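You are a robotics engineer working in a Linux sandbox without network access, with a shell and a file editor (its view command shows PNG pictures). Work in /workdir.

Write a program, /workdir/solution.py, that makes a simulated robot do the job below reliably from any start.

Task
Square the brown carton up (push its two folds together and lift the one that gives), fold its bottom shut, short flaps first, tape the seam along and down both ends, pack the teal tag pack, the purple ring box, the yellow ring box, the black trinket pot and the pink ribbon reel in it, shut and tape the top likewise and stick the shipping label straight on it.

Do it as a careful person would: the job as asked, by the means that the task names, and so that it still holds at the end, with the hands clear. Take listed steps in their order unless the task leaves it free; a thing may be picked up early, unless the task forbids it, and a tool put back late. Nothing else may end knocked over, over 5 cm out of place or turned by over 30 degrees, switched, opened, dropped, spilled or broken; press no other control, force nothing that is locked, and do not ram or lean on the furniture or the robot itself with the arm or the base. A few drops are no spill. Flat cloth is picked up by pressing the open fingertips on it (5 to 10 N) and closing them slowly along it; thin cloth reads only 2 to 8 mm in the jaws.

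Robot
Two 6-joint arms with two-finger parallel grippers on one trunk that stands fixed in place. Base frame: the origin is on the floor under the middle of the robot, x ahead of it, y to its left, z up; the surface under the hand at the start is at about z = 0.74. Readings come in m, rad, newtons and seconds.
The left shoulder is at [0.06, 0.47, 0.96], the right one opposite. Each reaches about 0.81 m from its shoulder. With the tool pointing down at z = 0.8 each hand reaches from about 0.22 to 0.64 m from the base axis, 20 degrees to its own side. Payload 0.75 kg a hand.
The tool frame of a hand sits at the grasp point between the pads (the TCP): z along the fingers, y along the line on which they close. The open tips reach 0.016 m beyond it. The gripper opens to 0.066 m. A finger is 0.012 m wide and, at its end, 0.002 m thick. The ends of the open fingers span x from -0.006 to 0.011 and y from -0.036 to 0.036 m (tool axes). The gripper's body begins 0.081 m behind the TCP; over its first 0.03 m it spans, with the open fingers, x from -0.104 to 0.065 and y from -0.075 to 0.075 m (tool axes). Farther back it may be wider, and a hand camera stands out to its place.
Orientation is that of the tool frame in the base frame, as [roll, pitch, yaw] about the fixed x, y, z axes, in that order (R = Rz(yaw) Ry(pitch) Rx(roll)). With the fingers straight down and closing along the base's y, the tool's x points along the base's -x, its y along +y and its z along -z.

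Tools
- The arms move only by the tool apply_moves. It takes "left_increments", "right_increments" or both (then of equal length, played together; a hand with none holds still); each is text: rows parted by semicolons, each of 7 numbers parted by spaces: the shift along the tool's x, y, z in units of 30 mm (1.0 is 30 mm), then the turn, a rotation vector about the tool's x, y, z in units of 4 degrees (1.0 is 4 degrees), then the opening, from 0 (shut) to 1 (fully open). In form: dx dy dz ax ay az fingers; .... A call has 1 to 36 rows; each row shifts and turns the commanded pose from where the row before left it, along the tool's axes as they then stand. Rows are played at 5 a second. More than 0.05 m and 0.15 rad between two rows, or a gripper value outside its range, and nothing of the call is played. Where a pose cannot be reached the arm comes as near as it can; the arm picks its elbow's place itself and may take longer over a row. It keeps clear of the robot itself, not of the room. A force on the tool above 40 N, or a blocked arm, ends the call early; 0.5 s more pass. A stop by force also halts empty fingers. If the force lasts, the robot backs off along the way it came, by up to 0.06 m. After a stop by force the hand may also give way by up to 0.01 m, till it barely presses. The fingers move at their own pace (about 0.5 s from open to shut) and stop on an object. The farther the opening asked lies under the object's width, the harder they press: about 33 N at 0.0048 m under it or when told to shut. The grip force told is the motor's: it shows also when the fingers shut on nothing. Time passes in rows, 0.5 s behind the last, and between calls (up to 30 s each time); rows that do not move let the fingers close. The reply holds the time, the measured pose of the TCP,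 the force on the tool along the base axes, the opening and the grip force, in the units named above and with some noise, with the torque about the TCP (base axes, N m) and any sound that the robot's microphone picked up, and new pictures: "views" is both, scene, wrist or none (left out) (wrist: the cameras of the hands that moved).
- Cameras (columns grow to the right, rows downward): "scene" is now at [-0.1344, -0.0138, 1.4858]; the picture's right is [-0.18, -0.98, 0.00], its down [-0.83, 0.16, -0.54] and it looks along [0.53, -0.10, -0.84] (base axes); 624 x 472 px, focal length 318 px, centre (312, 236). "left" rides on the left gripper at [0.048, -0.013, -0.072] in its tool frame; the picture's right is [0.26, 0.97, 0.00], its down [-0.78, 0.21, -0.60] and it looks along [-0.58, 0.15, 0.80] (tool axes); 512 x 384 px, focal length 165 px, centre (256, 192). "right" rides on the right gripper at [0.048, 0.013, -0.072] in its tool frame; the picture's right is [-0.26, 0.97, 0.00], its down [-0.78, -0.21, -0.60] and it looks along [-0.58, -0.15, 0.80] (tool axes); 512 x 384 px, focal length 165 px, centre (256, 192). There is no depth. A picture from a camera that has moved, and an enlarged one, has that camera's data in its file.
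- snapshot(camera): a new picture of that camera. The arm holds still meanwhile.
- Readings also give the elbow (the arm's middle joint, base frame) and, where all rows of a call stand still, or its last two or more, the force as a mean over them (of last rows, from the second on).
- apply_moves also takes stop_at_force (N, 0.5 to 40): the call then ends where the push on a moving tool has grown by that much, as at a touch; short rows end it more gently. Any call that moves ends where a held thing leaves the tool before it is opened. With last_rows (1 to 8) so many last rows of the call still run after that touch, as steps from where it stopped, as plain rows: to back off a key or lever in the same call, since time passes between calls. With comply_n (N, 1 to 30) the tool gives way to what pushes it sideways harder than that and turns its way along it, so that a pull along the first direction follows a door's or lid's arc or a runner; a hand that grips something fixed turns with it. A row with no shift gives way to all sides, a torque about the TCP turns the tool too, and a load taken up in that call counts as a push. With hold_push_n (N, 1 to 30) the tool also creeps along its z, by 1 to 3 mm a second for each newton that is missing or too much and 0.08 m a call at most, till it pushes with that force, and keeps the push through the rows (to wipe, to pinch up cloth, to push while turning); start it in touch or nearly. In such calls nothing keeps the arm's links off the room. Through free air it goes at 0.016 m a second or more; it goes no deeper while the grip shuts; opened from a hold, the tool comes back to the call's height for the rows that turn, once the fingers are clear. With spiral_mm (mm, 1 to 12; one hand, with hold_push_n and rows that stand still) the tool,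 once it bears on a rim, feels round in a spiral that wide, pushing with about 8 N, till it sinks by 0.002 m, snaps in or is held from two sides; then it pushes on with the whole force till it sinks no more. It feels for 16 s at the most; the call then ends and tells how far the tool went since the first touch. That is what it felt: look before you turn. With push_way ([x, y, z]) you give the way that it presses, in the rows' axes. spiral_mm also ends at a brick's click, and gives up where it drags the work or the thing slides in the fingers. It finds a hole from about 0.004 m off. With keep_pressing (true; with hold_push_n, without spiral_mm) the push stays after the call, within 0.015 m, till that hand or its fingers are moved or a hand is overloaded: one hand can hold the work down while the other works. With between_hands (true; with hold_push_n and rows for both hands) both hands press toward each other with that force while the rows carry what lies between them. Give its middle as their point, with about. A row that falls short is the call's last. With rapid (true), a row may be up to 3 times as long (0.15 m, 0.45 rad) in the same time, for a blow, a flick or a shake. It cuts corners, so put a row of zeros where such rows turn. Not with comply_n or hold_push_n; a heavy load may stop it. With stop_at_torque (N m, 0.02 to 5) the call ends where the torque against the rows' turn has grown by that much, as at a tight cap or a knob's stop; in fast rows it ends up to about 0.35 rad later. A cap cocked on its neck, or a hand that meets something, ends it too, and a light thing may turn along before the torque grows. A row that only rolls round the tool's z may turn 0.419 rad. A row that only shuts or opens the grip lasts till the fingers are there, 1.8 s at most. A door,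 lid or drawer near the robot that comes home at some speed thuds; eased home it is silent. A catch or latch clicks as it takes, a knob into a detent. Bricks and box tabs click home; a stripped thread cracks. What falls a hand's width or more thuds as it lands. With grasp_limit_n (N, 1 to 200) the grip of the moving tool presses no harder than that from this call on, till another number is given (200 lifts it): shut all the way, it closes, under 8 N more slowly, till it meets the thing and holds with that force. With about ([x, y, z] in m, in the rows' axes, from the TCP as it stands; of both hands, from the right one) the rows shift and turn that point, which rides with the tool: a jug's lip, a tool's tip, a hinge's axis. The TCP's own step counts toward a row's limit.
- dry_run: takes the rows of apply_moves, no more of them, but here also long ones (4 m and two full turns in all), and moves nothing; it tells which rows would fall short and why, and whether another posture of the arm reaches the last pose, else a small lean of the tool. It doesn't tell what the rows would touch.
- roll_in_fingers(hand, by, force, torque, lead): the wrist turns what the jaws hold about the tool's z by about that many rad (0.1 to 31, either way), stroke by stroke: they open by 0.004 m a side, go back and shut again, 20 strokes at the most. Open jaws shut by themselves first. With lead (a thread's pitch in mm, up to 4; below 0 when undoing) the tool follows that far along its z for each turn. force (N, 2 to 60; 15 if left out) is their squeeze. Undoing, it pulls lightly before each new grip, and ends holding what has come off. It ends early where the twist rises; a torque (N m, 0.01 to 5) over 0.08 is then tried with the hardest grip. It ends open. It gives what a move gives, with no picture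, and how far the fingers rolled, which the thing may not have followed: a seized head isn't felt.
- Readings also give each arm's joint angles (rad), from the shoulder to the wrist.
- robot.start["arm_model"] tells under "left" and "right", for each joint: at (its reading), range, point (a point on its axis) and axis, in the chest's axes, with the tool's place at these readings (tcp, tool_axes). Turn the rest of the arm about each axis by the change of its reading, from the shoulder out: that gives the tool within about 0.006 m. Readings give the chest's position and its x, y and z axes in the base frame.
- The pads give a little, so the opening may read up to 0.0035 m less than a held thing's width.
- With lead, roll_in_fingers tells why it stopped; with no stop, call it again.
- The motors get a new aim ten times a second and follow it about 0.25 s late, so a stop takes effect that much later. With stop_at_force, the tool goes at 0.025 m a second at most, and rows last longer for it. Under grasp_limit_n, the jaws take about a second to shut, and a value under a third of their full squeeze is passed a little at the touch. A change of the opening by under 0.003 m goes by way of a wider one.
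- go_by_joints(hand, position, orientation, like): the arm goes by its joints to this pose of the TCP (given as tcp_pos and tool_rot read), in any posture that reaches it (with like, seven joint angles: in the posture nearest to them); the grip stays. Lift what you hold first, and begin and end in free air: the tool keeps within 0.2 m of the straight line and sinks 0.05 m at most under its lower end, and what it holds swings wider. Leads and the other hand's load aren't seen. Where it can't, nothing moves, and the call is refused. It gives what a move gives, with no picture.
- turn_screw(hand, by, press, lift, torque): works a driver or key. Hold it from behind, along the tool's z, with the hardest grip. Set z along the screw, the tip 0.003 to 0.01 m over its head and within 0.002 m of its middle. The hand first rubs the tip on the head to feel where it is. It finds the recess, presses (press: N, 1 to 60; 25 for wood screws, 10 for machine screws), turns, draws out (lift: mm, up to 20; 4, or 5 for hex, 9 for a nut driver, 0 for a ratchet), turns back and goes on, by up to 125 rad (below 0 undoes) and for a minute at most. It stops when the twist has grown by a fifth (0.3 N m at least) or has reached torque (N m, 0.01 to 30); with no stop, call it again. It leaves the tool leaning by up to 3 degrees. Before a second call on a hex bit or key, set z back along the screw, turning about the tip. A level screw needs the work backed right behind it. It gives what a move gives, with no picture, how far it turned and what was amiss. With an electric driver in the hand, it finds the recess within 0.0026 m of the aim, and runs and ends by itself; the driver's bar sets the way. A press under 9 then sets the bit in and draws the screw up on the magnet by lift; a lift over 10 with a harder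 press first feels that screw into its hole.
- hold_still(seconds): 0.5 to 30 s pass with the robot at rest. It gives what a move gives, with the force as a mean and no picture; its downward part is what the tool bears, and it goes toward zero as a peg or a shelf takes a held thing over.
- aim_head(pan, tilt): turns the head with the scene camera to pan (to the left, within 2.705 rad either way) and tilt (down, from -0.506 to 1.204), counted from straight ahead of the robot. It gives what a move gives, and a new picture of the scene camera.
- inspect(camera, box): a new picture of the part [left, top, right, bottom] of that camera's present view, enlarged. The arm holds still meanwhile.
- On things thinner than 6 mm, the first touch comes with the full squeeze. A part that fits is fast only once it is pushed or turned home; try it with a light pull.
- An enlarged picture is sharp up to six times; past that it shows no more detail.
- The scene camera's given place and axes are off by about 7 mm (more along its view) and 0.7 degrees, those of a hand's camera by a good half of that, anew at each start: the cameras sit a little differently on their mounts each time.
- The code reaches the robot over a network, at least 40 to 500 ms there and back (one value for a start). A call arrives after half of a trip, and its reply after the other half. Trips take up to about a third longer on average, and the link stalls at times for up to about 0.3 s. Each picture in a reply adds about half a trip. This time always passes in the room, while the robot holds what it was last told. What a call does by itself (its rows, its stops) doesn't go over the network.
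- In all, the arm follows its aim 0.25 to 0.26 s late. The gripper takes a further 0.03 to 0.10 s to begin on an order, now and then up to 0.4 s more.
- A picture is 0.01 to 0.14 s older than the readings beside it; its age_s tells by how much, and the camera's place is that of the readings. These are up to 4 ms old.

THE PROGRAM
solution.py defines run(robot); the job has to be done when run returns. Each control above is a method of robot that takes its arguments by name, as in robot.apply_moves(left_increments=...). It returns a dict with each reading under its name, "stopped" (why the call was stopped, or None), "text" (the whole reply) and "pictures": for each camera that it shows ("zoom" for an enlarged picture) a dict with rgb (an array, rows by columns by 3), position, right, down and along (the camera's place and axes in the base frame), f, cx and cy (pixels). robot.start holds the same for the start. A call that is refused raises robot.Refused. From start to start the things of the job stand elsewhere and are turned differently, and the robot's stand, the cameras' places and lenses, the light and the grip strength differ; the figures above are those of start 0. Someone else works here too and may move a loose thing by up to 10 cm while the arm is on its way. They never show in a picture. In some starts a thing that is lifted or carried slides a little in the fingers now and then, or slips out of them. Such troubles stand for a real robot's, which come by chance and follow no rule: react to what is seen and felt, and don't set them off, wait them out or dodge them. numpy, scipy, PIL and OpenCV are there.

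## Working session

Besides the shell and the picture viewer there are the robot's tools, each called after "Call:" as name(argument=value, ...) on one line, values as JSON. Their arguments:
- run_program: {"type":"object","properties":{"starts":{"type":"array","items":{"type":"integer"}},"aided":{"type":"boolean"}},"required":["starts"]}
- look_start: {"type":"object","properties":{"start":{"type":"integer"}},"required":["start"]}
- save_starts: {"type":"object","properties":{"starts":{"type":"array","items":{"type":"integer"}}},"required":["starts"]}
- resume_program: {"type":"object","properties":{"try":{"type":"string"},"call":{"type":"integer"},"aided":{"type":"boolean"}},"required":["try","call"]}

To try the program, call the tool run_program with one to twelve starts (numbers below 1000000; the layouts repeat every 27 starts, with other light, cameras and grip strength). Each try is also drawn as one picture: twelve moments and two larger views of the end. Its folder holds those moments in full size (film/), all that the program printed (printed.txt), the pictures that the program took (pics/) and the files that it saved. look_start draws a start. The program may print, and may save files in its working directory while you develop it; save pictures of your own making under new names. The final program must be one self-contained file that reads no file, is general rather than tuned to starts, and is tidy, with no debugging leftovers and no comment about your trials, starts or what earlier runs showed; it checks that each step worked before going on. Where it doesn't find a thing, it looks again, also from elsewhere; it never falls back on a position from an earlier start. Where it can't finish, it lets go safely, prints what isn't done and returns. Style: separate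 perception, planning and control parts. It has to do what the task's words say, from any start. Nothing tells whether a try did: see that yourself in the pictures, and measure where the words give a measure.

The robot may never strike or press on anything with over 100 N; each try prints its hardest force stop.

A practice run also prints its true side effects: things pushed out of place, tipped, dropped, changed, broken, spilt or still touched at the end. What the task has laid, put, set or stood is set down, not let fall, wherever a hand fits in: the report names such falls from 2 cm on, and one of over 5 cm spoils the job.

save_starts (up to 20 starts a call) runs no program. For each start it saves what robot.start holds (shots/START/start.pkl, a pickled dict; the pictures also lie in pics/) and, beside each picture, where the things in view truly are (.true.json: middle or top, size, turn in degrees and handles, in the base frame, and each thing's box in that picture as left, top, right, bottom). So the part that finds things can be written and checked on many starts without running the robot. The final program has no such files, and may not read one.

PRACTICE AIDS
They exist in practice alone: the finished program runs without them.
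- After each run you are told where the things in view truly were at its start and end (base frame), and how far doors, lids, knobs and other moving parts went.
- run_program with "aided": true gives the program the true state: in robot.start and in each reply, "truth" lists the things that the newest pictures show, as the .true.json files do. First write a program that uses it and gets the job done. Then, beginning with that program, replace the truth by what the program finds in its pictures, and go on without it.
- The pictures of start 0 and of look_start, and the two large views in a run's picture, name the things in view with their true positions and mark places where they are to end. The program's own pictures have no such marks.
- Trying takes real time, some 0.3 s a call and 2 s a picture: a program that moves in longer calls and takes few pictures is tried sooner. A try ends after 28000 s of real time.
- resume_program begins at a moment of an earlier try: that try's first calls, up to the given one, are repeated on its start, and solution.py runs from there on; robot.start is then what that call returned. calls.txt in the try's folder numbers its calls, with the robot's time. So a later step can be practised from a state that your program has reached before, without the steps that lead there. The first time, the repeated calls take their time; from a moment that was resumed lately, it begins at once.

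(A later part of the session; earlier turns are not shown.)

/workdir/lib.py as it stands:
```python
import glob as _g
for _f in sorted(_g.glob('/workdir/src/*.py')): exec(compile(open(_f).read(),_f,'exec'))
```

```bash
cd /workdir && cat src/m_plan.py src/z_dev.py
```

```text
# ======================================================================================
# Planning: where the hands have to be (angles in degrees)
# ======================================================================================

SIDE = {'left': 1, 'right': -1}
TIP = 0.016  # from the TCP to the finger tips
MIRROR = {'right': vec(1, 1, 1, 1, 1, 1), 'left': vec(-1, 1, 1, -1, 1, -1)}
PARKED = vec(-0.25, -0.70, 2.25, 0, 1.5, -0.25)
SURVEY = [vec(0.70, 0.30, 1.55, 0.0, 1.05, 0.15), vec(0.90, 0.35, 1.60, -0.83, 1.40, -0.05),
          vec(1.28, 0.08, 1.95, -0.80, 1.35, 0.72), vec(1.33, -0.10, 2.10, -0.90, 1.12, 2.30),
          vec(0.55, -0.22, 2.36, -0.80, 0.45, 0.90), vec(-0.07, -0.62, 2.44, 0.78, 1.10, -0.30)]


def leaning(lean, toward, roll):
    """Tool axes with the fingers leaning from straight down toward a bearing; unrolled, they close in that plane."""
    way = heading(rad(toward))
    fingers = way * sin(lean) - Z * cos(lean)
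    return tool_axes(fingers, turn(fingers, rad(roll)) @ (way * cos(lean) + Z * sin(lean)))


def tip_at(point, axes, x=0.0025, y=0.0):
    """The tool pose that puts the spot (x, y) of the finger tips at the point."""
    return Pose(point - axes @ vec(x, y, TIP), axes)


def lowest_at(point, axes, opening=SHUT):
    """The tool pose that puts the lowest edge of the finger tips at the point."""
    return Pose(point - axes @ lowest_spot(axes, opening), axes)


def lowest_spot(axes, opening=SHUT):
    corners = np.array([(x, side * (opening / 2 + 0.002), TIP) for x in (-0.006, 0.008) for side in (-1, 1)])
    heights = corners @ axes[2]
    return corners[heights < heights.min() + 0.001].mean(0)


class Places:
    """Where the work is done: clear of the board on the left, yet in reach of the left hand."""

    def __init__(self, board):
        edge = min(board.at(BOARD_HALF * (a, b, 0))[1] for a in (-1, 1) for b in (-1, 1))
        self.flat = level(0.445, min(-0.06, edge - 0.145), rad(-90))
        self.slide = vec(np.clip(edge - 0.035, -0.05, 0), min(0, edge - 0.205 - self.flat.p[1]), 0)  # gives the left hand room to lean over
        self.closing = {stance: level(x, min(-0.10, edge - 0.097), 0) for stance, x in (('upended', 0.365), ('on end', 0.375), ('upright', 0.385))}
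        self.shearing = self.closing['upended'].shifted(0.045 * X)
        self.relays = [level(x, min(-0.02, edge - 0.05), 0) for x in (0.32, 0.39)]
        self.packing = level(0.365, self.relays[0].p[1] - 0.237, 0)


# ---- The lying carton. `sheet` is its place: x toward the right fold, y toward the top flaps. ----

DRAG_SPOTS = {'left': vec(-0.06, 0, 0.0085), 'right': vec(0.11, 0, 0.012)}  # on its upper face


def drag_pose(sheet, hand, lean, up=0.0):
    return lowest_at(sheet.at(DRAG_SPOTS[hand]) + up * Z, leaning(lean, -60 * SIDE[hand], -90 * (hand == 'left')))


def drag_leans(start, goal):
    """For each hand that can drag the carton from the start to the goal, the least lean with which it can."""
    leans = {}
    for hand, options in (('left', (28, 36, 44)), ('right', (15, 25, 35))):
        for lean in reversed(options):
            if ARMS[hand].reaches([drag_pose(sheet, hand, lean, up) for sheet in (start, goal) for up in (0.12, 0)]):
                leans[hand] = lean
    return leans


def wall_pin(sheet, x, up):
    """The left hand on the upper left wall."""
    return sheet @ lowest_at(vec(x, 0.008, 0.009 + up), leaning(48, 25, -90), 0.04)


def flap_scoop(sheet, radius, angle=0, up=0.0, x=0.015):
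    """The right hand's lower finger under the upper left flap, on an arc about its crease."""
    return sheet @ tip_at(vec(x, -0.045 - radius * cos(angle), 0.006 + radius * sin(angle) + up), leaning(45, 102, 0), y=-OPEN / 2)


def flap_pin(sheet, y, up):
    """The left hand on the lower flap, under the bent one."""
    return sheet @ lowest_at(vec(-0.04, y, 0.003 + up), leaning(40, 60, -90))


def fold_scoop(sheet, radius, angle=0, up=0.0, lean=None):
    """The right hand's lower finger under the right fold, on an arc about the crease that it hinges on."""
    axes = leaning(min(55, 32 + angle / 2) if lean is None else lean, 180, 0)
    return sheet @ tip_at(vec(0.11 + radius * cos(angle), -0.04, 0.003 + radius * sin(angle) + up), axes, y=-OPEN / 2)


def left_fold_push(sheet, shear, gap=0.0, up=0.0):
    """The left hand's shut fingers against the left fold, leaning away as the wall comes up."""
    share = np.interp(shear, (30, 60), (0, 1))
    return sheet @ lowest_at(vec(-0.112 - gap, -0.015, 0.002 + up), turn(X, rad(12 - 10 * share)) @ leaning(14 + 21 * share, 0, -90))


def right_fold_push(sheet, shear, gap=0.0):
    """The right hand's fingers against the right fold, reaching a little below it."""
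    axes = leaning(max(0, 10 - shear / 6), 180, 90)
    fold = vec(0.113 + 2 * HALF_WIDTH * cos(shear) + gap, -0.015, 0.005 + 2 * HALF_WIDTH * sin(shear))
    return sheet @ Pose(fold - axes @ vec(0.0144, 0, -0.002), axes)


def tipped(carton, tilt):
    """The mouth of the lying carton when it's tilted up about its far edge."""
    return carton.mouth.turned(carton.place.R[:, 0], -rad(tilt), carton.place.at(0, 0.12, 0))


def raising(carton, place):
    """The mouth's frames on the way from lying to hanging 0.03 m over the place."""
    frames, start = [], carton.walls.p
    for share in np.linspace(0.2, 1, 5):
        mouth = tipped(carton, 15 + 75 * share).turned(Z, wrap(place.yaw - carton.walls.yaw) * math.sin(1.2 * share) / math.sin(1.2))
        middle = start + (place.p - start) * vec(share, share ** 3, 0) - 0.02 * math.sin(math.pi * share) * Y
        frames.append(mouth.shifted((middle - mouth.at(-MOUTH.p)) * (1, 1, 0) + min(0.03, 0.05 * share) * Z))
    return frames


# ---- The standing carton. `mouth` is its frame amid the upper creases. ----

def flap_grip(carton, hand, splay, lean=None):
    """The hand pinching its side's long flap, which is splayed outward; the fingers lean as much or as given."""
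    side = SIDE[hand]
    slant, along = (0, 0) if hand == 'right' else (0, -0.04) if carton.stance == 'upright' else (18, -0.02)
    flap, back = (vec(0, side * sin(angle), cos(angle)) for angle in (splay, splay if lean is None else lean))
    crease = side * (HALF_WIDTH * heading(rad(carton.shear)) + CARD / 2 * Y) + along * X
    return carton.mouth @ Pose(crease + 0.046 * flap, tool_axes(X * sin(slant) - back * cos(slant), np.cross(back, X)))


def short_flap_push(mouth, hand, angle, face, lean, out=0.0, up=0.0):
    """Shut finger tips on the near (left hand) or the far short flap; face is 1 for its outside, -1 for its inside."""
    end = -SIDE[hand]
    spot = vec(end * (0.111 + out - 0.055 * sin(angle) + face * 0.005 * cos(angle)), 0,
               up + 0.055 * cos(angle) + face * 0.005 * sin(angle))
    return mouth @ tip_at(spot, tool_axes(vec(0, end * sin(lean), -cos(lean)), -end * X), x=0.001)


def long_flap_push(mouth, hand, angle, out=0.0, up=0.0):
    """Open finger tips on the outside of the hand's long flap."""
    side = SIDE[hand]
    spot = vec(0, side * (0.0755 + out - 0.058 * sin(angle) + 0.004 * cos(angle)), up + 0.058 * cos(angle) + 0.004 * sin(angle))
    return mouth @ tip_at(spot, leaning(np.interp(angle, (55, 90), (70, 52)), -90 * side, -90), x=0.004)


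def wedge(mouth, up):
    """The right hand between the edges of the short flaps, in the half that the left flap doesn't cover."""
    return mouth @ tip_at(vec(0, -0.035, up), leaning(10, 90, 90))


def straddle(mouth, up):
    """The left hand with a finger on each long flap, near the robot's end."""
    return mouth @ lowest_at(vec(-0.075, 0, 0.005 + up), leaning(45, -45, -90), OPEN)


def top_pin(mouth, up):
    """The left hand on the left flap, beside the tape."""
    return mouth @ lowest_at(vec(0.05, 0.045, 0.004 + up), leaning(58, -90, -90), OPEN)


def clasp(middle, hand, pitch, gap=0.0, lean=60):
    """Open finger tips on a long wall, turned about the line through both hands."""
    side = SIDE[hand]
    return middle @ tip_at(side * (0.0785 + gap) * Y, leaning(lean, -90 * side, -90), x=0.008).turned(Y, rad(pitch), 0 * Z)


# ---- The tape gun ----

GUN_GRIP = Pose((-0.183, 0.033, -0.007), tool_axes(vec(cos(58), 0, -sin(58)), Y))
GUN_HELD = Pose((-0.182, 0.033, -0.005), tool_axes(vec(cos(55.3), 0, -sin(55.3)), Y))  # the grip once the gun hangs in it
GUN_WEIGHT, GUN_CENTRE = 5.0, vec(-0.125, 0.045, 0)
TAPE_TOP, TAPE_WALL = 0.0155, 0.1245  # where the roller's axis runs, from the mouth


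def gun_pose(mouth, x, z, lean):
    """The gun over the seam with its roller at (x, z), its handle leaning from upright toward the robot."""
    forward, axis = vec(sin(lean), 0, -cos(lean)), -Y
    return mouth @ Pose((x, 0, z), np.column_stack([forward, np.cross(axis, forward), axis]))


def leaning_spot(mouth, hold):
    """Where on the seam the gun can be leant back by bending the wrist straight through, with no swing of its rolls."""
    def least_bend(x):
        postures = [ARMS['right'].solve(gun_pose(mouth, x, TAPE_TOP, lean) @ hold.inv()) for lean in range(20, 56)]
        return min(1 if q is None else abs(q[4]) for q in postures)

    return min(np.arange(-0.09, 0.031, 0.005), key=least_bend)


# ---- The goods ----

# In the carton: x, y, and the tilt toward the end wall that keeps the gripper's body inside.
SLOTS = {'teal tag pack': (0.0, 0.027, 0), 'purple ring box': (-0.058, 0.038, 9), 'yellow ring box': (-0.054, -0.041, 6),
         'black trinket pot': (0.058, 0.038, 9), 'pink ribbon reel': (0.042, -0.042, 4)}
BASE_PLATE = Figure.block(vec(-0.3, -1, 0.5), vec(0.178, 1, 0.833))


def hand_outline(opening):
    """Points on the fingers, the rail and the two cameras, in the tool's frame."""
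    fingers = [(x * (0.008 + 0.021 * t), side * (opening / 2 + thick * (0.002 + 0.024 * t)), TIP - 0.068 * t)
               for t in np.linspace(0, 1, 8) for x in (-1, 0, 1) for side in (-1, 1) for thick in (0, 1)]
    blocks = (((-0.025, 0.025), (-0.076, 0.076), (-0.1, -0.075)), ((-0.12, -0.07), (-0.021, 0.021), (-0.135, -0.093)),
              ((0.04, 0.062), (-0.022, 0.022), (-0.097, -0.072)))
    lattices = [np.meshgrid(*(np.linspace(low, high, 2 + int((high - low) / 0.014)) for low, high in block)) for block in blocks]
    return np.concatenate([fingers, *(np.stack(lattice, -1).reshape(-1, 3) for lattice in lattices)])


def nip(frame, good, lean):
    """The hand on a good, leaning toward the frame's y, with the big camera on the upper side."""
    return frame @ tip_at((good.height - 0.016) * Z, leaning(abs(lean), math.copysign(90, lean), -90), x=0.001)


def over(grip, distance):
    """Where the hand comes from for a grip: from straight above, or along its fingers if they lean much."""
    return grip.backed(distance) if grip.R[2, 2] > -cos(20) else grip.shifted(distance * Z)


def best_pick(hand, good, frame, ways, obstacles):
    """The roomiest grip on the good from which the hand can go on by one of {lean: poses}: (grip, poses), or None."""
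    outline, options = hand_outline(good.opening), []
    for lean, way in ways.items():
        for angle in good.turns if ARMS[hand].reaches(way) else []:
            grip = nip(frame.turned(Z, rad(angle)), good, lean)
            poses = [over(grip, distance) for distance in (0.09, 0.06, 0.04, 0.02, 0)]
            points = np.concatenate([pose.at(outline) for pose in poses])
            room = min(obstacles.distance(points), points[:, 2].min() - TABLE + 0.005) if ARMS[hand].reaches(poses) else 0
            if room > 0.003:
                options.append((min(room, 0.014) - 0.0001 * abs(lean) - 0.002 * grip.gap(way[-1])[1], grip, way))
    return max(options, key=lambda option: option[0])[1:] if options else None


def way_into(carton, good, lean):
    """The right hand's poses from over the carton down to the good's slot in it."""
    x, y, tilt = SLOTS[good.name]
    slot = carton.place @ Pose((x, y, 0.011 + 0.025 * sin(tilt)), turn(Y, -np.sign(x) * rad(tilt)))
    rise = carton.place.R @ vec(-0.2 * np.sign(x), -0.08 * np.sign(y), 1)
    return [nip(slot, good, lean).shifted(up * rise) for up in (0.18, 0.06, 0.03, 0)]


# ---- development helpers (not part of the final program) ----
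import pickle, base64, time
np.set_printoptions(precision=4, suppress=True, linewidth=200)
TRUTH = {}; LAST = {}; DEV = dict(n=0, step=0, k=0, pics=True)
def T(name): return TRUTH.get(name)
def angs():
    return ' '.join('%s=%d' % (''.join(w[0] for w in t['name'].split()[2:]), round(t['now'])) for t in TRUTH.values() if 'now' in t and (abs(t['now']) >= 2 or 'wall' in t['name']))
class Counting:
    def __init__(self, robot):
        self._r = robot; self.start = robot.start; self.Refused = robot.Refused
        self.note(robot.start)
    def note(self, r):
        if r.get('truth') is not None:
            TRUTH.clear(); TRUTH.update({t['name']: t for t in r['truth']}); LAST.update(TRUTH)
    def __getattr__(self, name):
        f = getattr(self._r, name)
        def g(**k):
            DEV['n'] += 1
            r = f(**k); self.note(r)
            for l in r.get('text', '').split('\n'):
                if l.startswith('heard') and l.replace('rip', '').strip('heard:, '): print('  #%d %s' % (DEV['n'], l))
            return r
        return g
def plain(x):
    if isinstance(x, Picture): return ('OBJ', 'Picture', plain({**vars(x), 'rgb': np.zeros(x.rgb.shape[:2] + (0,))}))
    if isinstance(x, (Pose, Carton, Places, Calibration)): return ('OBJ', type(x).__name__, plain(vars(x)))
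    if isinstance(x, dict): return {k: plain(v) for k, v in x.items()}
    if isinstance(x, (list, tuple)): return type(x)(plain(v) for v in x)
    return x
def unplain(x):
    if isinstance(x, tuple) and len(x) == 3 and isinstance(x[0], str) and x[0] == 'OBJ':
        o = object.__new__(globals()[x[1]]); vars(o).update(unplain(x[2])); return o
    if isinstance(x, tuple) and len(x) == 3 and isinstance(x[0], str) and x[0] == 'Pose': return Pose(x[1], x[2])
    if isinstance(x, dict): return {k: unplain(v) for k, v in x.items()}
    if isinstance(x, (list, tuple)): return type(x)(unplain(v) for v in x)
    return x
def part(o, *skip): return {k: v for k, v in vars(o).items() if k not in skip}
class Halt(Exception): pass
LIMIT = dict(troubles=99, seen=0)
def mark(self, tag=''):
    d = self.driver
    if not tag and LIMIT['seen'] >= LIMIT['troubles']: raise Halt()
    st = dict(dev=DEV, job=part(self, 'driver', 'eyes'), eyes=part(self.eyes, 'driver'), arms={h: part(a, 'model') for h, a in d.arms.items()},
              reading={k: v for k, v in d.reading.items() if k != 'pictures'})
    pickle.dump(plain(st), open('ck_%04d%s.pkl' % (DEV['n'], tag), 'wb'))
    print('== step %d call %d t %.0f %s' % (DEV['step'], DEV['n'], d.reading['time'], tag))
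def restore(job, st):
    st = unplain(st); DEV.update(st['dev'])
    for k, v in st['job'].items(): setattr(job, k, v)
    vars(job.eyes).update(st['eyes']); job.driver.reading = st['reading']
    for h, a in st['arms'].items(): vars(job.driver.arms[h]).update(a)
    return st
def begin(robot):
    c = Counting(robot)
    if RESUME is None: return Job(c)
    st = pickle.loads(base64.b64decode(RESUME)); c.start = st['reading']; c.note(st['reading'])
    job = Job(c); restore(job, st); return job
def carry_on(job, last=99, troubles=2):
    LIMIT['troubles'] = troubles if not os.path.exists('/workdir/lib.py') or os.getcwd() != '/workdir' else 99
    try: carry_on_(job, last)
    except Halt: print('NOT DONE: halted in step', DEV['step']); job.mark('end')
def carry_on_(job, last):
    steps = job.steps()
    while DEV['step'] < min(last + 1, len(steps)):
        name, step, rounds = steps[DEV['step']]
        if not job.persist(step, rounds): print('NOT DONE', name); break
        DEV['step'] += 1
    else: print('ALL DONE')
    job.mark('end')
    if DEV['step'] == len(steps): job.withdraw()
def show(self, tag, hands=HANDS):
    d = self.driver
    print('  [%s]' % tag, ' | '.join('%s e%s F%s w%.1f' % (h[0], ((d.arms[h].pose.p - d.arms[h].aim.p) * 1000).round(0), d.arms[h].force.round(0), d.arms[h].width * 1000) for h in hands), angs())
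def told(self, c, q):
    err = ''
    for n, k in (('brown carton', 0), ('brown carton back wall', 1)):
        if T(n):
            s = 1 - 2 * k; p = c.walls.at(s * HALF_WIDTH * heading(rad(c.shear)) + s * CARD / 2 * Y)
            err = 'err %s' % ((p - T(n)['centre']) * 1000).round(0); break
    print('  SEE %s %.3f %.3f %.0f sh%.0f fl %s q%.2f |' % (c.stance, c.x, c.y, deg(c.yaw), c.shear, np.round(c.values[4:]).astype(int), q), err, angs())
def told_gun(self, hold, q):
    P = self.driver.right.pose; g = truegun(P @ hold)
    print('  hold q%.2f moved %s' % (q, (self.hold.local(hold.p) * 1000).round(0)), g and 'true-fit %s' % ((P @ hold).local(g.p) * 1000).round(0)); self.hold, old = hold, self.hold; self.mark('gun'); self.hold = old
def told_roll(self, x, z, lean, press):
    d, M = self.driver, self.carton.mouth; G = d.right.pose @ self.hold; g = truegun(G)
    print('   roll %4d %3d %2d %s e%s' % (x * 1000, z * 1000, lean, np.round(press, 1).tolist(), ((M.local(G.p) - (x, 0, z)) * 1000).round().astype(int)), g and ((M.local(g.p) - (x, 0, z)) * 1000).round().astype(int), round(d.right.width * 1000, 1), d.heard[7:], 'F', d.right.force.round(1), 'M', d.reading['right_moment'], g and 'lean %.0f' % deg(math.atan2(*(M.R.T @ g.R[:, 0])[[0, 2]] * (1, -1))))
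Job.mark, Job.show, Job.told, Job.told_gun, Job.told_roll = mark, show, told, told_gun, told_roll
def note(m, text='', quiet=False):
    if DEV['pics']:
        DEV['k'] += 1; cv2.imwrite('v%04d_%d.jpg' % (DEV['n'], DEV['k']), overlay(m, text=text)[..., ::-1])
        if not quiet: keep(m.picture, 'p%04d' % DEV['n'])
def note_thing(t, F, q, s):
    o = T(t.name) or T('red ' + t.name); c = F.at(GUN_LYING.at(-0.142, 0.051, 0)) if t is GUN else F.p
    print('  %s %s %.0f q%.2f c%.2f' % (t.name.split()[0], F.p.round(3), deg(F.yaw), q, s), 'err %s' % ((c - o['centre'])[:2] * 1000).round() if o else '')
def keep(pic, name):
    pickle.dump((cv2.imencode('.png', pic.rgb)[1], pic.pose.p, pic.pose.R, pic.f, pic.centre, pic.gains), open('%s.pic' % name, 'wb')); return pic
def loadpic(path):
    rgb, p, R, *rest = pickle.load(open(path, 'rb')); return Picture(rgb if rgb.ndim == 3 else cv2.imdecode(rgb, 1), Pose(p, R), *rest)
def truegun(guess):
    """true gun frame (origin roller centre) from truth"""
    t = T('red tape gun')
    if t is None: return None
    c = np.array(t['centre']); h = np.array(t['handles'][0])
    def res(w):
        R = Rotation.from_rotvec(w).as_matrix() @ guess.R
        return [*((R @ vec(-0.093, -0.018, 0) - (h - c)) / 0.0005), (deg(math.acos(np.clip(R[2, 2], -1, 1))) - t['tilt']) / 0.3,
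                deg(wrap(bearing(R[:, 0]) - rad(t['yaw']))) * math.hypot(R[0, 0], R[1, 0]) / 0.3, *(w * 2)]
    s = optimize.least_squares(res, np.zeros(3) + 1e-3)
    R = Rotation.from_rotvec(s.x).as_matrix() @ guess.R
    return Pose(c - R @ vec(-0.142, 0.051, 0), R)
def chk(hand, poses, q=None):
    A = ARMS[hand]; out = []
    for P in poses:
        q = A.solve(P, q)
        out.append(None if q is None else (np.degrees(q).round(0), round(A.margin(q), 2)))
    return out
def overlay(m, name=None, text=''):
    im = m.picture.rgb.copy()
    un = ~m.edges.known[0]; im[un] = im[un] * vec(.7, .7, 1)
    pts, tg, w = m.view(m.values); px = m.picture.pixels(pts)
    for p, k in zip(px, w):
        if k > 0 and abs(p).max() < 5000: cv2.circle(im, (int(p[0]), int(p[1])), 1, (0, 255, 0), -1)
    cv2.putText(im, '%.2f %.0f %s' % (m.quality, m.score, text), (5, im.shape[0] - 8), 0, 0.7, (255, 255, 255), 2)
    if name: cv2.imwrite(name, im[..., ::-1])
    return im
import builtins, os
def print(*a, **k):
    text = ' '.join(map(str, a)).replace('np.float64', '')
    if text.startswith(('Trying again', 'The tape has gaps')): LIMIT['seen'] += 1
    if os.path.exists('/workdir/lib.py') and os.getcwd() == '/workdir': return builtins.print(text)
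    with open('log.txt', 'a') as f: f.write(text + '\n')
    if text.startswith(('NOT DONE', 'ALL DONE', 'Not done')): builtins.print(text)

def trace(*names, rows=4):
    """log the truth every few rows of the contact moves in these Job methods"""
    def wrap_method(name):
        f = getattr(Job, name)
        def g(self, *a, **k):
            d = self.driver; play, call = d.play, d.call
            def play2(paths, free=(), **o):
                if free: return play(paths, free, **o)
                def call2(n, **kk):
                    r = call(n, **kk); c = T('brown carton') or T('brown carton back wall') or {}
                    self.show('%s #%d' % (name[:6], DEV['n']), list(paths)); print('       ', c.get('centre'), c.get('yaw'), c.get('tilt')); return r
                d.MAX_ROWS, d.call = rows, call2
                try: return play(paths, free, **o)
                finally: del d.MAX_ROWS, d.call
            d.play = play2
            try: return f(self, *a, **k)
            finally: del d.play
        setattr(Job, name, g)
    for name in names: wrap_method(name)
```

```bash
cd /workdir && sed -n 283,445p src/p_job.py
```

```text
        spot = carton.mouth.local(grip.p)
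        d.move({'right': [(Pose(tipped(carton, tilt).at(spot), grip.R), opening)
                          for tilt, opening in ((4, 0.03), (9, 0.016), (14, 0.007), (16, SHUT))]}, speed=0.08, rest=2)
        self.check_pinch(['right'])
        held = carton.mouth.inv() @ flap_grip(carton, 'right', 3)
        path = [mouth @ held for mouth in raising(carton, self.places.shearing)]
        d.move({'right': path}, speed=0.1, rest=3)
        self.show('hanging', ['right'])  # DEV
        d.move({'right': path[-1].shifted(-0.028 * Z)}, speed=0.05)
        self.carton = Carton('upended', 0, 0, 0, carton.shear + 4, far=carton.far).at(self.places.shearing)
        d.move({'right': path[-1].shifted(-0.007 * Z)}, speed=0.05)

    def pinch(self, hands=HANDS):
        """Take hold of the standing carton's long flaps."""
        d, carton = self.driver, self.carton
        rests = both(lambda hand: -getattr(carton, hand))

        def way(hand, lean):
            grip = flap_grip(carton, hand, rests[hand] + 4, lean)
            out = carton.mouth.R @ vec(0, SIDE[hand] * sin(rests[hand]), cos(rests[hand]))
            return [grip.shifted(0.06 * out + 0.04 * Z + 0.04 * SIDE[hand] * Y), grip.shifted(0.055 * out), grip.shifted(0.04 * out), grip]

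        def least_lean(hand):
            leans = max(28, rests[hand] + 3) + vec(0, 8, 16, 24)
            return next((lean for lean in leans if ARMS[hand].reaches(way(hand, lean))), leans[-1])

        leans = both(least_lean)
        ways = both(lambda hand: way(hand, leans[hand]), hands)
        d.glide({hand: poses[:2] for hand, poses in ways.items()}, opening=0.05)
        self.confirm_carton()
        d.go({hand: poses[2] for hand, poses in ways.items()})
        d.go({hand: poses[3] for hand, poses in ways.items()}, speed=0.06)

        def closing(hand):
            splays = np.interp((0.4, 0.68, 0.92, 1), (0, 1), (rests[hand], leans[hand] - 3))
            if hand not in hands:
                return [flap_grip(carton, hand, splay) for splay in splays]
            return [(flap_grip(carton, hand, splay, leans[hand]), opening) for splay, opening in zip(splays, (0.03, 0.015, 0.006, SHUT))]

        d.move(both(closing), rest=2)
        self.check_pinch(HANDS)
        self.carton = carton.but(left=3 - leans['left'], right=3 - leans['right'])

    def check_pinch(self, hands):
        print('  pinch', [round(self.driver.arms[hand].width * 1000, 1) for hand in hands])  # DEV
        if not all(0.0008 < self.driver.arms[hand].width < 0.008 for hand in hands):
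            raise Trouble('a flap is not in the fingers')

    def shape(self, *stages, up=0.004, **options):
        """With both long flaps pinched, take the carton through the given stages, a little off the table."""
        self.driver.move(both(lambda hand: [flap_grip(stage, hand, -getattr(stage, hand)).shifted(up * Z) for stage in stages]), **options)
        self.carton = stages[-1]

    def shear(self):
        """Shear the pinched carton well past square, as it springs back, and bring it to the closing place."""
        carton = self.carton.but(left=-25, right=-25).at(self.places.shearing)
        peak = 152 if carton.shear < 90 else 70
        self.shape(*(carton.but(shear=shear) for shear in np.linspace(carton.shear, peak, 8)), speed=0.05, rest=12)
        self.shape(*(carton.but(shear=shear) for shear in np.linspace(peak, 90, 5)), speed=0.05)
        self.splay(self.closing)

    def splay(self, place, left=72, right=102):
        """Bend the pinched long flaps outward, so that they stay out of the way, and leave the carton at the place."""
        start, up = self.carton, 0.09 if self.carton.stance == 'upright' else 0.004
        self.shape(start, up=up, speed=0.08)
        self.shape(start.at(self.closing), up=up, speed=0.06)
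        self.shape(*(self.carton.but(left=start.left - share * (left + start.left), right=start.right - share * (right + start.right))
                     for share in np.linspace(0.2, 1, 5)), up=up, rest=12)
        eased = self.carton.but(left=-0.53 * left - 2, right=-0.53 * right - 4)
        self.shape(eased.but(left=(eased.left - left) / 2, right=(eased.right - right) / 2), eased, up=up)
        self.set_down(place, min(up, 0.03))

    def set_down(self, place, up):
        """Carry the pinched carton to the place and let go."""
        d, carton = self.driver, self.carton.at(place)
        self.shape(carton, up=up, speed=0.1)
        self.shape(carton, up=0.001, speed=0.06)
        d.move(both(lambda hand: (d.arms[hand].aim, 0.04)), rest=2)
        d.go(both(lambda hand: d.arms[hand].aim.backed(0.06)))

    # ---- Shutting and taping ----

    def seal(self):
        carton = self.see_carton()
        if self.taped and min(carton.left, carton.right) > 80:
            self.taped = False
            shares = tape_cover(self.eyes.zoom(carton.walls.p, 0.13), carton.mouth)
            print('  cover', shares)  # DEV
            if min(shares) > 0.9:
                return True
            print('The tape has gaps; taping again.')
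        if max(carton.left, carton.right) < 20:
            if carton.left > -15 or carton.right > -35:
                self.pinch()
                self.splay(self.closing)
                return False
            if not carton.is_at(self.closing, 0.025, 8):
                self.pinch()
                self.set_down(self.closing, 0.006)
                return False
            if min(carton.near, carton.far) < 52:
                self.crease_short_flaps()
                return False
        self.fold()
        self.take_gun()
        self.tape()
        self.put_gun_back()
        return False

    def crease_short_flaps(self):
        """Fold the short flaps far in, so that they stay half shut."""
        d, mouth = self.driver, self.carton.mouth
        starts = {'left': min(0, self.carton.near), 'right': min(0, self.carton.far)}

        def push(hand, angle, out=0.0, up=0.0):
            return short_flap_push(mouth, hand, angle, 1, np.interp(angle, (0, 60, 135), (32, 23, 15)), out, up)

        d.glide(both(lambda hand: [push(hand, starts[hand], 0.028, 0.05).shifted(back * (Z + SIDE[hand] * Y)) for back in (0.05, 0)]), opening=SHUT)
        self.confirm_carton()
        d.go(both(lambda hand: push(hand, starts[hand], 0.028)))
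        d.move(both(lambda hand: [push(hand, angle) for angle in (starts[hand], 0, 20, 40, 60, 80, 100, 115, 127)]), speed=0.08, rest=15)
        d.move(both(lambda hand: [push(hand, angle) for angle in (105, 85, 65, 45)]), speed=0.08)
        d.go(both(lambda hand: push(hand, 20, up=0.055)))
        self.carton = self.carton.but(near=62, far=62)
        self.clear_off()

    def fold(self):
        """Shut the short flaps, then the long ones, and leave the left hand holding them down."""
        d, carton, mouth = self.driver, self.carton, self.carton.mouth
        starts = both(lambda hand: min(55, getattr(carton, hand) - 12))
        outside = both(lambda hand: [long_flap_push(mouth, hand, starts[hand], 0.04, 0.09), long_flap_push(mouth, hand, starts[hand], 0.03)])

        def close(hand, force):
            d.move({hand: [long_flap_push(mouth, hand, angle) for angle in np.linspace(starts[hand], 82, 8)]}, speed=0.06)
            d.move({hand: long_flap_push(mouth, hand, 90)}, speed=0.06, push={hand: -force * Z})
            self.show('closed', [hand])  # DEV
            if d.arms[hand].lag > 0.015:
                raise Trouble('the %s flap does not go down' % hand)

        if carton.left < 35:
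            d.glide({'left': outside['left'], 'right': [wedge(mouth, 0.11), wedge(mouth, 0.06)]}, opening=OPEN)
            self.confirm_carton()
            d.go({'left': outside['left'][1], 'right': wedge(mouth, 0.035)})
            d.move({'right': (wedge(mouth, -0.003), 0.06)}, speed=0.04)
            for up, opening in ((-0.005, 0.06), (-0.016, 0.053), (-0.028, 0.047)):
                d.move({'right': (wedge(mouth, up), opening)}, speed=0.03, rest=1, push={'right': -8 * Z})
            self.show('wedged', ['right'])  # DEV
            close('left', 14)
            d.grip('right', 0.02)
            d.go({'right': wedge(mouth, 0.1)})
        else:
            d.glide({'left': outside['left']}, opening=OPEN)
            self.confirm_carton()
            close('left', 14)
        self.carton = carton.but(left=90, near=95, far=95)
        d.glide({'right': outside['right']}, opening=OPEN)
        d.go({'right': outside['right'][1]})
        close('right', 12)
        self.carton = self.carton.but(right=90)
        d.go({'left': [long_flap_push(mouth, 'left', 70), long_flap_push(mouth, 'left', 45), long_flap_push(mouth, 'left', 35, up=0.035),
                       long_flap_push(mouth, 'left', 35, up=0.035).shifted(-0.07 * X)]})
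        d.glide({'left': d.left.nearest(straddle(mouth, 0.07))})
        d.move({'left': straddle(mouth, 0)}, speed=0.06)
```

```bash
cd /workdir && cat src/a_geom.py src/b_control.py
```

```text
import math

import cv2
import numpy as np
from scipy import ndimage, optimize, sparse, spatial
from scipy.spatial.transform import Rotation

# ======================================================================================
# Geometry and kinematics
# ======================================================================================

X, Y, Z = np.eye(3)
HANDS = ('left', 'right')
TABLE = 0.74
rad, deg = math.radians, math.degrees


class Trouble(Exception):
    """A step could not be done."""


def vec(*values):
    return np.array(values, float)


def sin(degrees):
    return math.sin(rad(degrees))


def cos(degrees):
    return math.cos(rad(degrees))


def unit(v):
    return np.asarray(v, float) / np.linalg.norm(v)


def turn(axis, angle):
    x, y, z = unit(axis)
    cross = np.array([[0, -z, y], [z, 0, -x], [-y, x, 0]])
    return np.eye(3) + math.sin(angle) * cross + (1 - math.cos(angle)) * cross @ cross


def rotvec(matrix):
    return Rotation.from_matrix(matrix).as_rotvec()


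def wrap(angle, period=2 * math.pi):
    return (angle + period / 2) % period - period / 2


def heading(angle):
    return vec(math.cos(angle), math.sin(angle), 0)


def bearing(v):
    return math.atan2(v[1], v[0])


class Pose:
    """A rigid frame: place p and axes R (columns)."""

    def __init__(self, p=(0, 0, 0), R=None):
        self.p = np.array(p, float)
        self.R = np.eye(3) if R is None else np.array(R, float)

    def __matmul__(self, other):
        return Pose(self.p + self.R @ other.p, self.R @ other.R)

    def __repr__(self):
        return '%s pointing %s' % (self.p.round(3), self.R[:, 2].round(2))

    @property
    def yaw(self):
        return bearing(self.R[:, 0])

    def inv(self):
        return Pose(-self.R.T @ self.p, self.R.T)

    def at(self, *local):
        """Local point(s) in the outer frame."""
        return np.asarray(local[0] if len(local) == 1 else local, float) @ self.R.T + self.p

    def local(self, point):
        return (np.asarray(point, float) - self.p) @ self.R

    def shifted(self, shift):
        return Pose(self.p + shift, self.R)

    def backed(self, distance):
        """The pose drawn back along its own z."""
        return self.shifted(-distance * self.R[:, 2])

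    def turned(self, axis, angle, about=None):
        about = self.p if about is None else about
        R = turn(axis, angle)
        return Pose(about + R @ (self.p - about), R @ self.R)

    def toward(self, other, share):
        step = Rotation.from_rotvec(share * rotvec(self.R.T @ other.R)).as_matrix()
        return Pose(self.p + share * (other.p - self.p), self.R @ step)

    def gap(self, other):
        return np.linalg.norm(other.p - self.p), np.linalg.norm(rotvec(self.R.T @ other.R))


def level(x, y, yaw, z=TABLE):
    return Pose((x, y, z), turn(Z, yaw))


def nudge(six):
    """The pose given by a shift and a rotation vector."""
    return Pose(six[:3], Rotation.from_rotvec(six[3:6]).as_matrix())


def tool_axes(fingers, closing):
    """Tool axes with z along `fingers` and y as near to `closing` as can be."""
    z = unit(fingers)
    y = unit(closing - z * (closing @ z))
    return np.column_stack([np.cross(y, z), y, z])


class ArmModel:
    """Closed-form kinematics of one arm, with the joints counted as on the right arm."""

    UPPER, FORE, HAND, CRANK = 0.3059, 0.300, 0.1997, 0.1965
    LOW = vec(-2.9, -1.73, 0.1, -2.9, -1.75, -2.9)
    HIGH = vec(2.9, 1.17, 3.0, 2.9, 2.1, 2.9)
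    FLANGE = np.array([[0., 0, 1], [0, 1, 0], [-1, 0, 0]])

    def __init__(self, hand):
        side = -1 if hand == 'left' else 1
        self.shoulder = vec(0.06, -0.47 * side, 0.96)
        self.signs = vec(side, 1, 1, side, 1, side)

    def from_reading(self, angles):
        return np.delete(np.asarray(angles, float), 2) * self.signs

    def to_reading(self, q):
        return [float(a) for a in np.insert(q * self.signs, 2, 0.0)]

    def links(self, q):
        """Elbow, wrist and tool pose at joint angles q."""
        waist = turn(Z, q[0])
        lean = q[1] + self.CRANK
        elbow = self.shoulder + self.UPPER * waist @ vec(math.sin(lean), 0, math.cos(lean))
        fore = waist @ turn(Y, q[1] + q[2] - math.pi / 2)
        wrist = elbow + self.FORE * fore[:, 0]
        R = fore @ turn(X, q[3]) @ turn(Y, q[4]) @ turn(X, q[5]) @ self.FLANGE
        return elbow, wrist, Pose(wrist + self.HAND * R[:, 2], R)

    def tool(self, q):
        return self.links(q)[2]

    def torques(self, q, force, point):
        """Joint torques that exert the force at a point given in the tool's frame."""
        here = self.tool(q).at(point)
        return np.array([(self.tool(q + step).at(point) - here) @ force / 1e-5 for step in 1e-5 * np.eye(6)])

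    def postures(self, pose):
        """Both wrist postures that reach the pose (joint limits aside), or none."""
        d = pose.p - self.HAND * pose.R[:, 2] - self.shoulder
        span = np.linalg.norm(d)
        if not 0.03 < span < self.UPPER + self.FORE:
            return []
        inner = math.acos((self.UPPER ** 2 + span ** 2 - self.FORE ** 2) / (2 * self.UPPER * span))
        knee = math.acos((self.UPPER ** 2 + self.FORE ** 2 - span ** 2) / (2 * self.UPPER * self.FORE))
        lean = math.atan2(math.hypot(d[0], d[1]), d[2]) - inner
        q0, q1, q2 = bearing(d), lean - self.CRANK, math.pi - knee + self.CRANK
        M = (turn(Z, q0) @ turn(Y, q1 + q2 - math.pi / 2)).T @ pose.R @ self.FLANGE.T
        bend = math.acos(np.clip(M[0, 0], -1, 1))
        q3, q5 = math.atan2(M[1, 0], -M[2, 0]), math.atan2(M[0, 1], M[0, 2])
        return [vec(q0, q1, q2, q3, bend, q5),
                vec(q0, q1, q2, wrap(q3 + math.pi), -bend, wrap(q5 + math.pi))]

    def margin(self, q):
        """How far (rad) the posture is from joint ends and from the stretched elbow."""
        return min(np.min(q - self.LOW), np.min(self.HIGH - q), q[2] - self.CRANK - 0.1)

    def solve(self, pose, near=None):
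        """The posture nearest to `near` (else, where its joints allow, the one with the wrist bent forward), or None."""
        options = self.postures(pose)
        if not options:
            return None
        if near is None:
            return max(options, key=lambda q: min(self.margin(q), 0.2) + 0.01 * (q[4] > 0))
        options = [near + wrap(q - near) for q in options]
        return min(options, key=lambda q: np.abs(q - near).sum())

    def ease(self, q, poses):
        """The least room (rad, up to 0.3) that the joints have on the way from q through the poses."""
        least = 0.3
        for pose in poses:
            q = self.solve(pose, q)
            if q is None:
                return -1.0
            least = min(least, self.margin(q), q[2] - self.CRANK - 0.3)
        return least

    def start_for(self, poses):
        """The posture at the first pose from which the others are best reached, or None."""
        return max(self.postures(poses[0]), key=lambda q: min(self.ease(q, poses), 0.2) + 0.01 * (q[4] > 0), default=None)

    def chain(self, poses):
        """Postures for the poses, with the wrist bent the same way in all."""
        postures = [self.start_for(poses)]
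        for pose in poses[1:]:
            postures.append(self.solve(pose, postures[-1]))
        return postures

    def reaches(self, poses):
        return any(self.ease(q, poses) > 0.1 for q in self.postures(poses[0]))

    def carried(self, q, shift):
        """The posture that shifts the tool, as far as it can, without moving the wrist's joints."""
        goal = self.tool(q).p + shift
        low, high = self.LOW[:3] + (0, 0.02, 0.4), self.HIGH[:3] - 0.02
        arm = optimize.least_squares(lambda a: self.tool(np.r_[a, q[3:]]).p - goal, np.clip(q[:3], low, high), bounds=(low, high))
        return np.r_[arm.x, q[3:]]

    @staticmethod
    def stops(q, goal):
        """Postures on the way to the goal, such that the two rolls rest while the wrist is straight."""
        if q[4] * goal[4] >= 0:
            return [goal]
        crossing = q + (goal - q) * q[4] / (q[4] - goal[4])
        before, after = crossing.copy(), crossing.copy()
        before[4], after[4] = np.clip((q[4], goal[4]), -0.35, 0.35)
        return [before, after, goal]


ARMS = {hand: ArmModel(hand) for hand in HANDS}
# ======================================================================================
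# Control: absolute moves on top of the robot's incremental rows
# ======================================================================================

OPEN, SHUT = 0.066, 0.0


class Arm:
    """One arm's state: where it is meant to be and what its motors were last told."""

    PLAY = vec(0.005, 0.011, 0.0085, 0.004, 0.0035, 0.006)  # how far each joint trails, by friction
    STIFFNESS = vec(80, 250, 250, 50, 80, 30)  # N m / rad
    PUSH_STEP = 4.0  # N a row
    STRAIGHT = 0.15  # rad; bent less, the wrist's two rolls cannot be told apart

    def __init__(self, hand, reading):
        self.hand, self.model = hand, ARMS[hand]
        self.offsets = np.zeros(6)  # true joint angles less their readings
        self.lead = np.zeros(6)
        self.push = np.zeros(3)  # the force that the tool is to exert
        self.strain = np.zeros(6)  # what the joints are told beyond their place for that force
        self.opening = OPEN
        self.carry()
        self.read(reading)
        self.anchor(1.0, self.joints)

    def carry(self, weight=0.0, centre=(0, 0, 0), contact=(0, 0, 0)):
        """Tell what is held: its weight, and where it has its centre and touches the work (tool frame)."""
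        self.weight, self.centre, self.contact = weight, centre, contact

    def read(self, reading):
        self.read_joints = self.model.from_reading(reading[self.hand + '_joint angles'])
        self.width = reading[self.hand + '_gripper_width']
        self.force = np.array(reading[self.hand + '_ft_force'])  # DEV

    @property
    def joints(self):
        return self.read_joints + self.offsets

    @property
    def pose(self):
        return self.model.tool(self.joints)

    @property
    def aim(self):
        return self.model.tool(self.posture)

    @property
    def lag(self):
        """How far the tool stands from where it is meant to be."""
        return self.pose.gap(self.aim)[0]

    def nearest(self, pose):
        """The posture for the pose that the joints have the shortest way to, or None."""
        return min((q for q in self.model.postures(pose) if self.model.margin(q) > 0),
                   key=lambda q: np.abs(q - self.posture).sum(), default=None)

    def anchor(self, share, posture=None):
        """Take it that the present command stands for a posture this much nearer to the measured one."""
        posture = self.posture if posture is None else posture
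        self.posture = self.model.solve(self.model.tool(posture).toward(self.pose, share), self.joints)
        if self.posture is None:
            self.posture = self.joints
        self.command = self.model.tool(self.posture - self.offsets + self.lead + self.strain)

    def set_offsets(self, offsets):
        self.posture, self.offsets = self.posture + offsets - self.offsets, offsets

    def plan(self, poses):
        """The postures along the poses; raises where one is out of reach.

        Where the wrist comes nearly straight, the joints go evenly from the posture before to the one after.
        """
        postures, skipped = [self.posture], 0
        for k, pose in enumerate(poses):
            last = postures[-1]
            q = self.model.solve(pose, last)
            if q is not None and abs(q[4]) < self.STRAIGHT and k < len(poses) - 1:
                skipped += 1
                continue
            if q is None or self.model.margin(q) < min(0, self.model.margin(self.posture)):
                raise Trouble('the %s hand cannot reach %s' % (self.hand, pose))
            postures += [last + (q - last) * (i + 1) / (skipped + 1) for i in range(skipped + 1)]
            skipped = 0
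        return postures[1:]

    def row(self, posture, opening, push):
        """The increment that takes the arm to the posture, each joint led by its play."""
        self.lead = np.clip(self.lead + 8 * (posture - self.posture), -self.PLAY, self.PLAY)
        change = push - self.push
        self.push = self.push + change * min(1.0, self.PUSH_STEP / max(np.linalg.norm(change), 1e-9))
        self.strain = sum(self.model.torques(posture, force, point) / self.STIFFNESS
                          for force, point in ((self.push, self.contact), (self.weight * Z, self.centre)))
        step = self.command.inv() @ self.model.tool(posture - self.offsets + self.lead + self.strain)
        shift, angle = Pose().gap(step)
        step = Pose().toward(step, 1 / max(1, shift / 0.049, angle / 0.147))
        self.posture, self.command, self.opening = posture, self.command @ step, opening
        values = [*(step.p / 0.03), *(rotvec(step.R) / rad(4)), np.clip(opening / OPEN, 0, 1)]
        return ' '.join('%.4f' % v for v in values)


class Driver:
    """Plays paths of true, absolute tool poses with one or both arms. A move that is stopped raises Trouble."""

    ROW_TIME, MAX_ROWS = 0.2, 36

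    def __init__(self, robot):
        self.robot = robot
        self.arms = {hand: Arm(hand, robot.start) for hand in HANDS}
        self.left, self.right = self.arms['left'], self.arms['right']
        self.heard = ''  # the sounds of the last move
        self.reading = robot.start  # DEV

    def call(self, name, **arguments):
        try:
            reply = getattr(self.robot, name)(**arguments)
        except self.robot.Refused as refusal:
            raise Trouble('%s was refused: %s' % (name, refusal))
        if 'left_joint angles' in reply:
            self.reading = reply  # DEV
            for arm in self.arms.values():
                arm.read(reply)
        return reply

    def play(self, paths, free=(), **options):
        """Play {hand: [(posture, opening, push), ...]}, one a row.

        The hands in `free` touch nothing at the end, so their miss there corrects later commands.
        """
        easing = max((math.ceil(np.linalg.norm(self.arms[hand].push) / Arm.PUSH_STEP) for hand in free), default=0)
        paths = {hand: [(self.arms[hand].posture, self.arms[hand].opening, path[0][2])] * easing + path
                 for hand, path in paths.items()}
        count = max(max(len(path), math.ceil(np.linalg.norm(path[-1][2] - self.arms[hand].push) / Arm.PUSH_STEP))
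                    for hand, path in paths.items())
        self.heard = ''
        for first in range(0, count, self.MAX_ROWS):
            rows = range(first, min(count, first + self.MAX_ROWS))
            texts = {hand + '_increments': '; '.join(self.arms[hand].row(*path[min(k, len(path) - 1)]) for k in rows)
                     for hand, path in paths.items()}
            reply = self.call('apply_moves', views='none', **texts, **options)
            self.heard += ''.join(line for line in reply['text'].splitlines() if line.startswith('heard'))
            if reply['stopped']:
                for hand in paths:
                    self.arms[hand].lead[:] = self.arms[hand].strain[:] = self.arms[hand].push[:] = 0
                    self.arms[hand].anchor(1.0)
                raise Trouble('a move was stopped: %s' % reply['stopped'])
        for hand in free:
            arm = self.arms[hand]
            if arm.lag > 0.018: print('  MISS', hand, round(arm.lag, 3), arm.aim.p, arm.pose.p)  # DEV
            arm.anchor(0.6 if arm.lag < 0.02 else 1.0)

    def move(self, goals, speed=0.12, spin=0.55, rest=0, push=None, **options):
        """Move the hands in step along straight legs: {hand: pose or [pose or (pose, opening), ...]}."""
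        legs = {}
        for hand, points in goals.items():
            opening, legs[hand] = self.arms[hand].opening, []
            for point in points if isinstance(points, list) else [points]:
                pose, opening = point if isinstance(point, tuple) else (point, opening)
                legs[hand].append((pose, opening))
        steps = {hand: [] for hand in goals}
        last = {hand: self.arms[hand].aim for hand in goals}
        for k in range(max(len(leg) for leg in legs.values())):
            now = {hand: leg[min(k, len(leg) - 1)] for hand, leg in legs.items()}
            gaps = [last[hand].gap(pose) for hand, (pose, _) in now.items()]
            rows = max(1, *(math.ceil(max(d / speed, a / spin) / self.ROW_TIME - 1e-6) for d, a in gaps))
            for hand, (pose, opening) in now.items():
                steps[hand] += [(last[hand].toward(pose, (i + 1) / rows), opening) for i in range(rows)]
                last[hand] = pose
        paths = {}
        for hand, path in steps.items():
            poses, openings = zip(*path, *[path[-1]] * rest)
            force = (push or {}).get(hand, np.zeros(3))
            paths[hand] = [(q, opening, force) for q, opening in zip(self.arms[hand].plan(poses), openings)]
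        self.play(paths, **options)

    def go(self, goals, **options):
        """Like move, for paths that end in free air."""
        self.move(goals, free=tuple(goals), **options)

    def grip(self, hand, width, **options):
        arm = self.arms[hand]
        self.play({hand: [(arm.posture, width, arm.push)]}, **options)
        return arm.width

    def glide(self, goals, speed=0.17, spin=0.55, opening=None):
        """Go through free air along straight lines in joint space: {hand: pose, posture or a list of them}."""
        paths = {}
        for hand, points in goals.items():
            arm = self.arms[hand]
            q, paths[hand] = arm.posture, []
            width = arm.opening if opening is None else opening[hand] if isinstance(opening, dict) else opening
            points = points if isinstance(points, list) else [points]
            for goal in arm.model.chain(points) if isinstance(points[0], Pose) else points:
                if goal is None or arm.model.margin(goal) < min(0, arm.model.margin(arm.posture)):
                    raise Trouble('the %s hand cannot reach %s' % (hand, points[-1]))
                for stop in arm.model.stops(q, goal):
                    fine = [arm.model.tool(q + (stop - q) * s) for s in np.linspace(0, 1, 21)]
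                    seconds = 20 * max(max(d / speed, a / spin) for d, a in map(Pose.gap, fine, fine[1:]))
                    rows = max(1, math.ceil(max(seconds, np.abs(stop - q).max() / (2 * spin)) / self.ROW_TIME))
                    paths[hand] += [(q + (stop - q) * (i + 1) / rows, width, np.zeros(3)) for i in range(rows)]
                    q = stop
        self.play(paths, free=tuple(goals))
```

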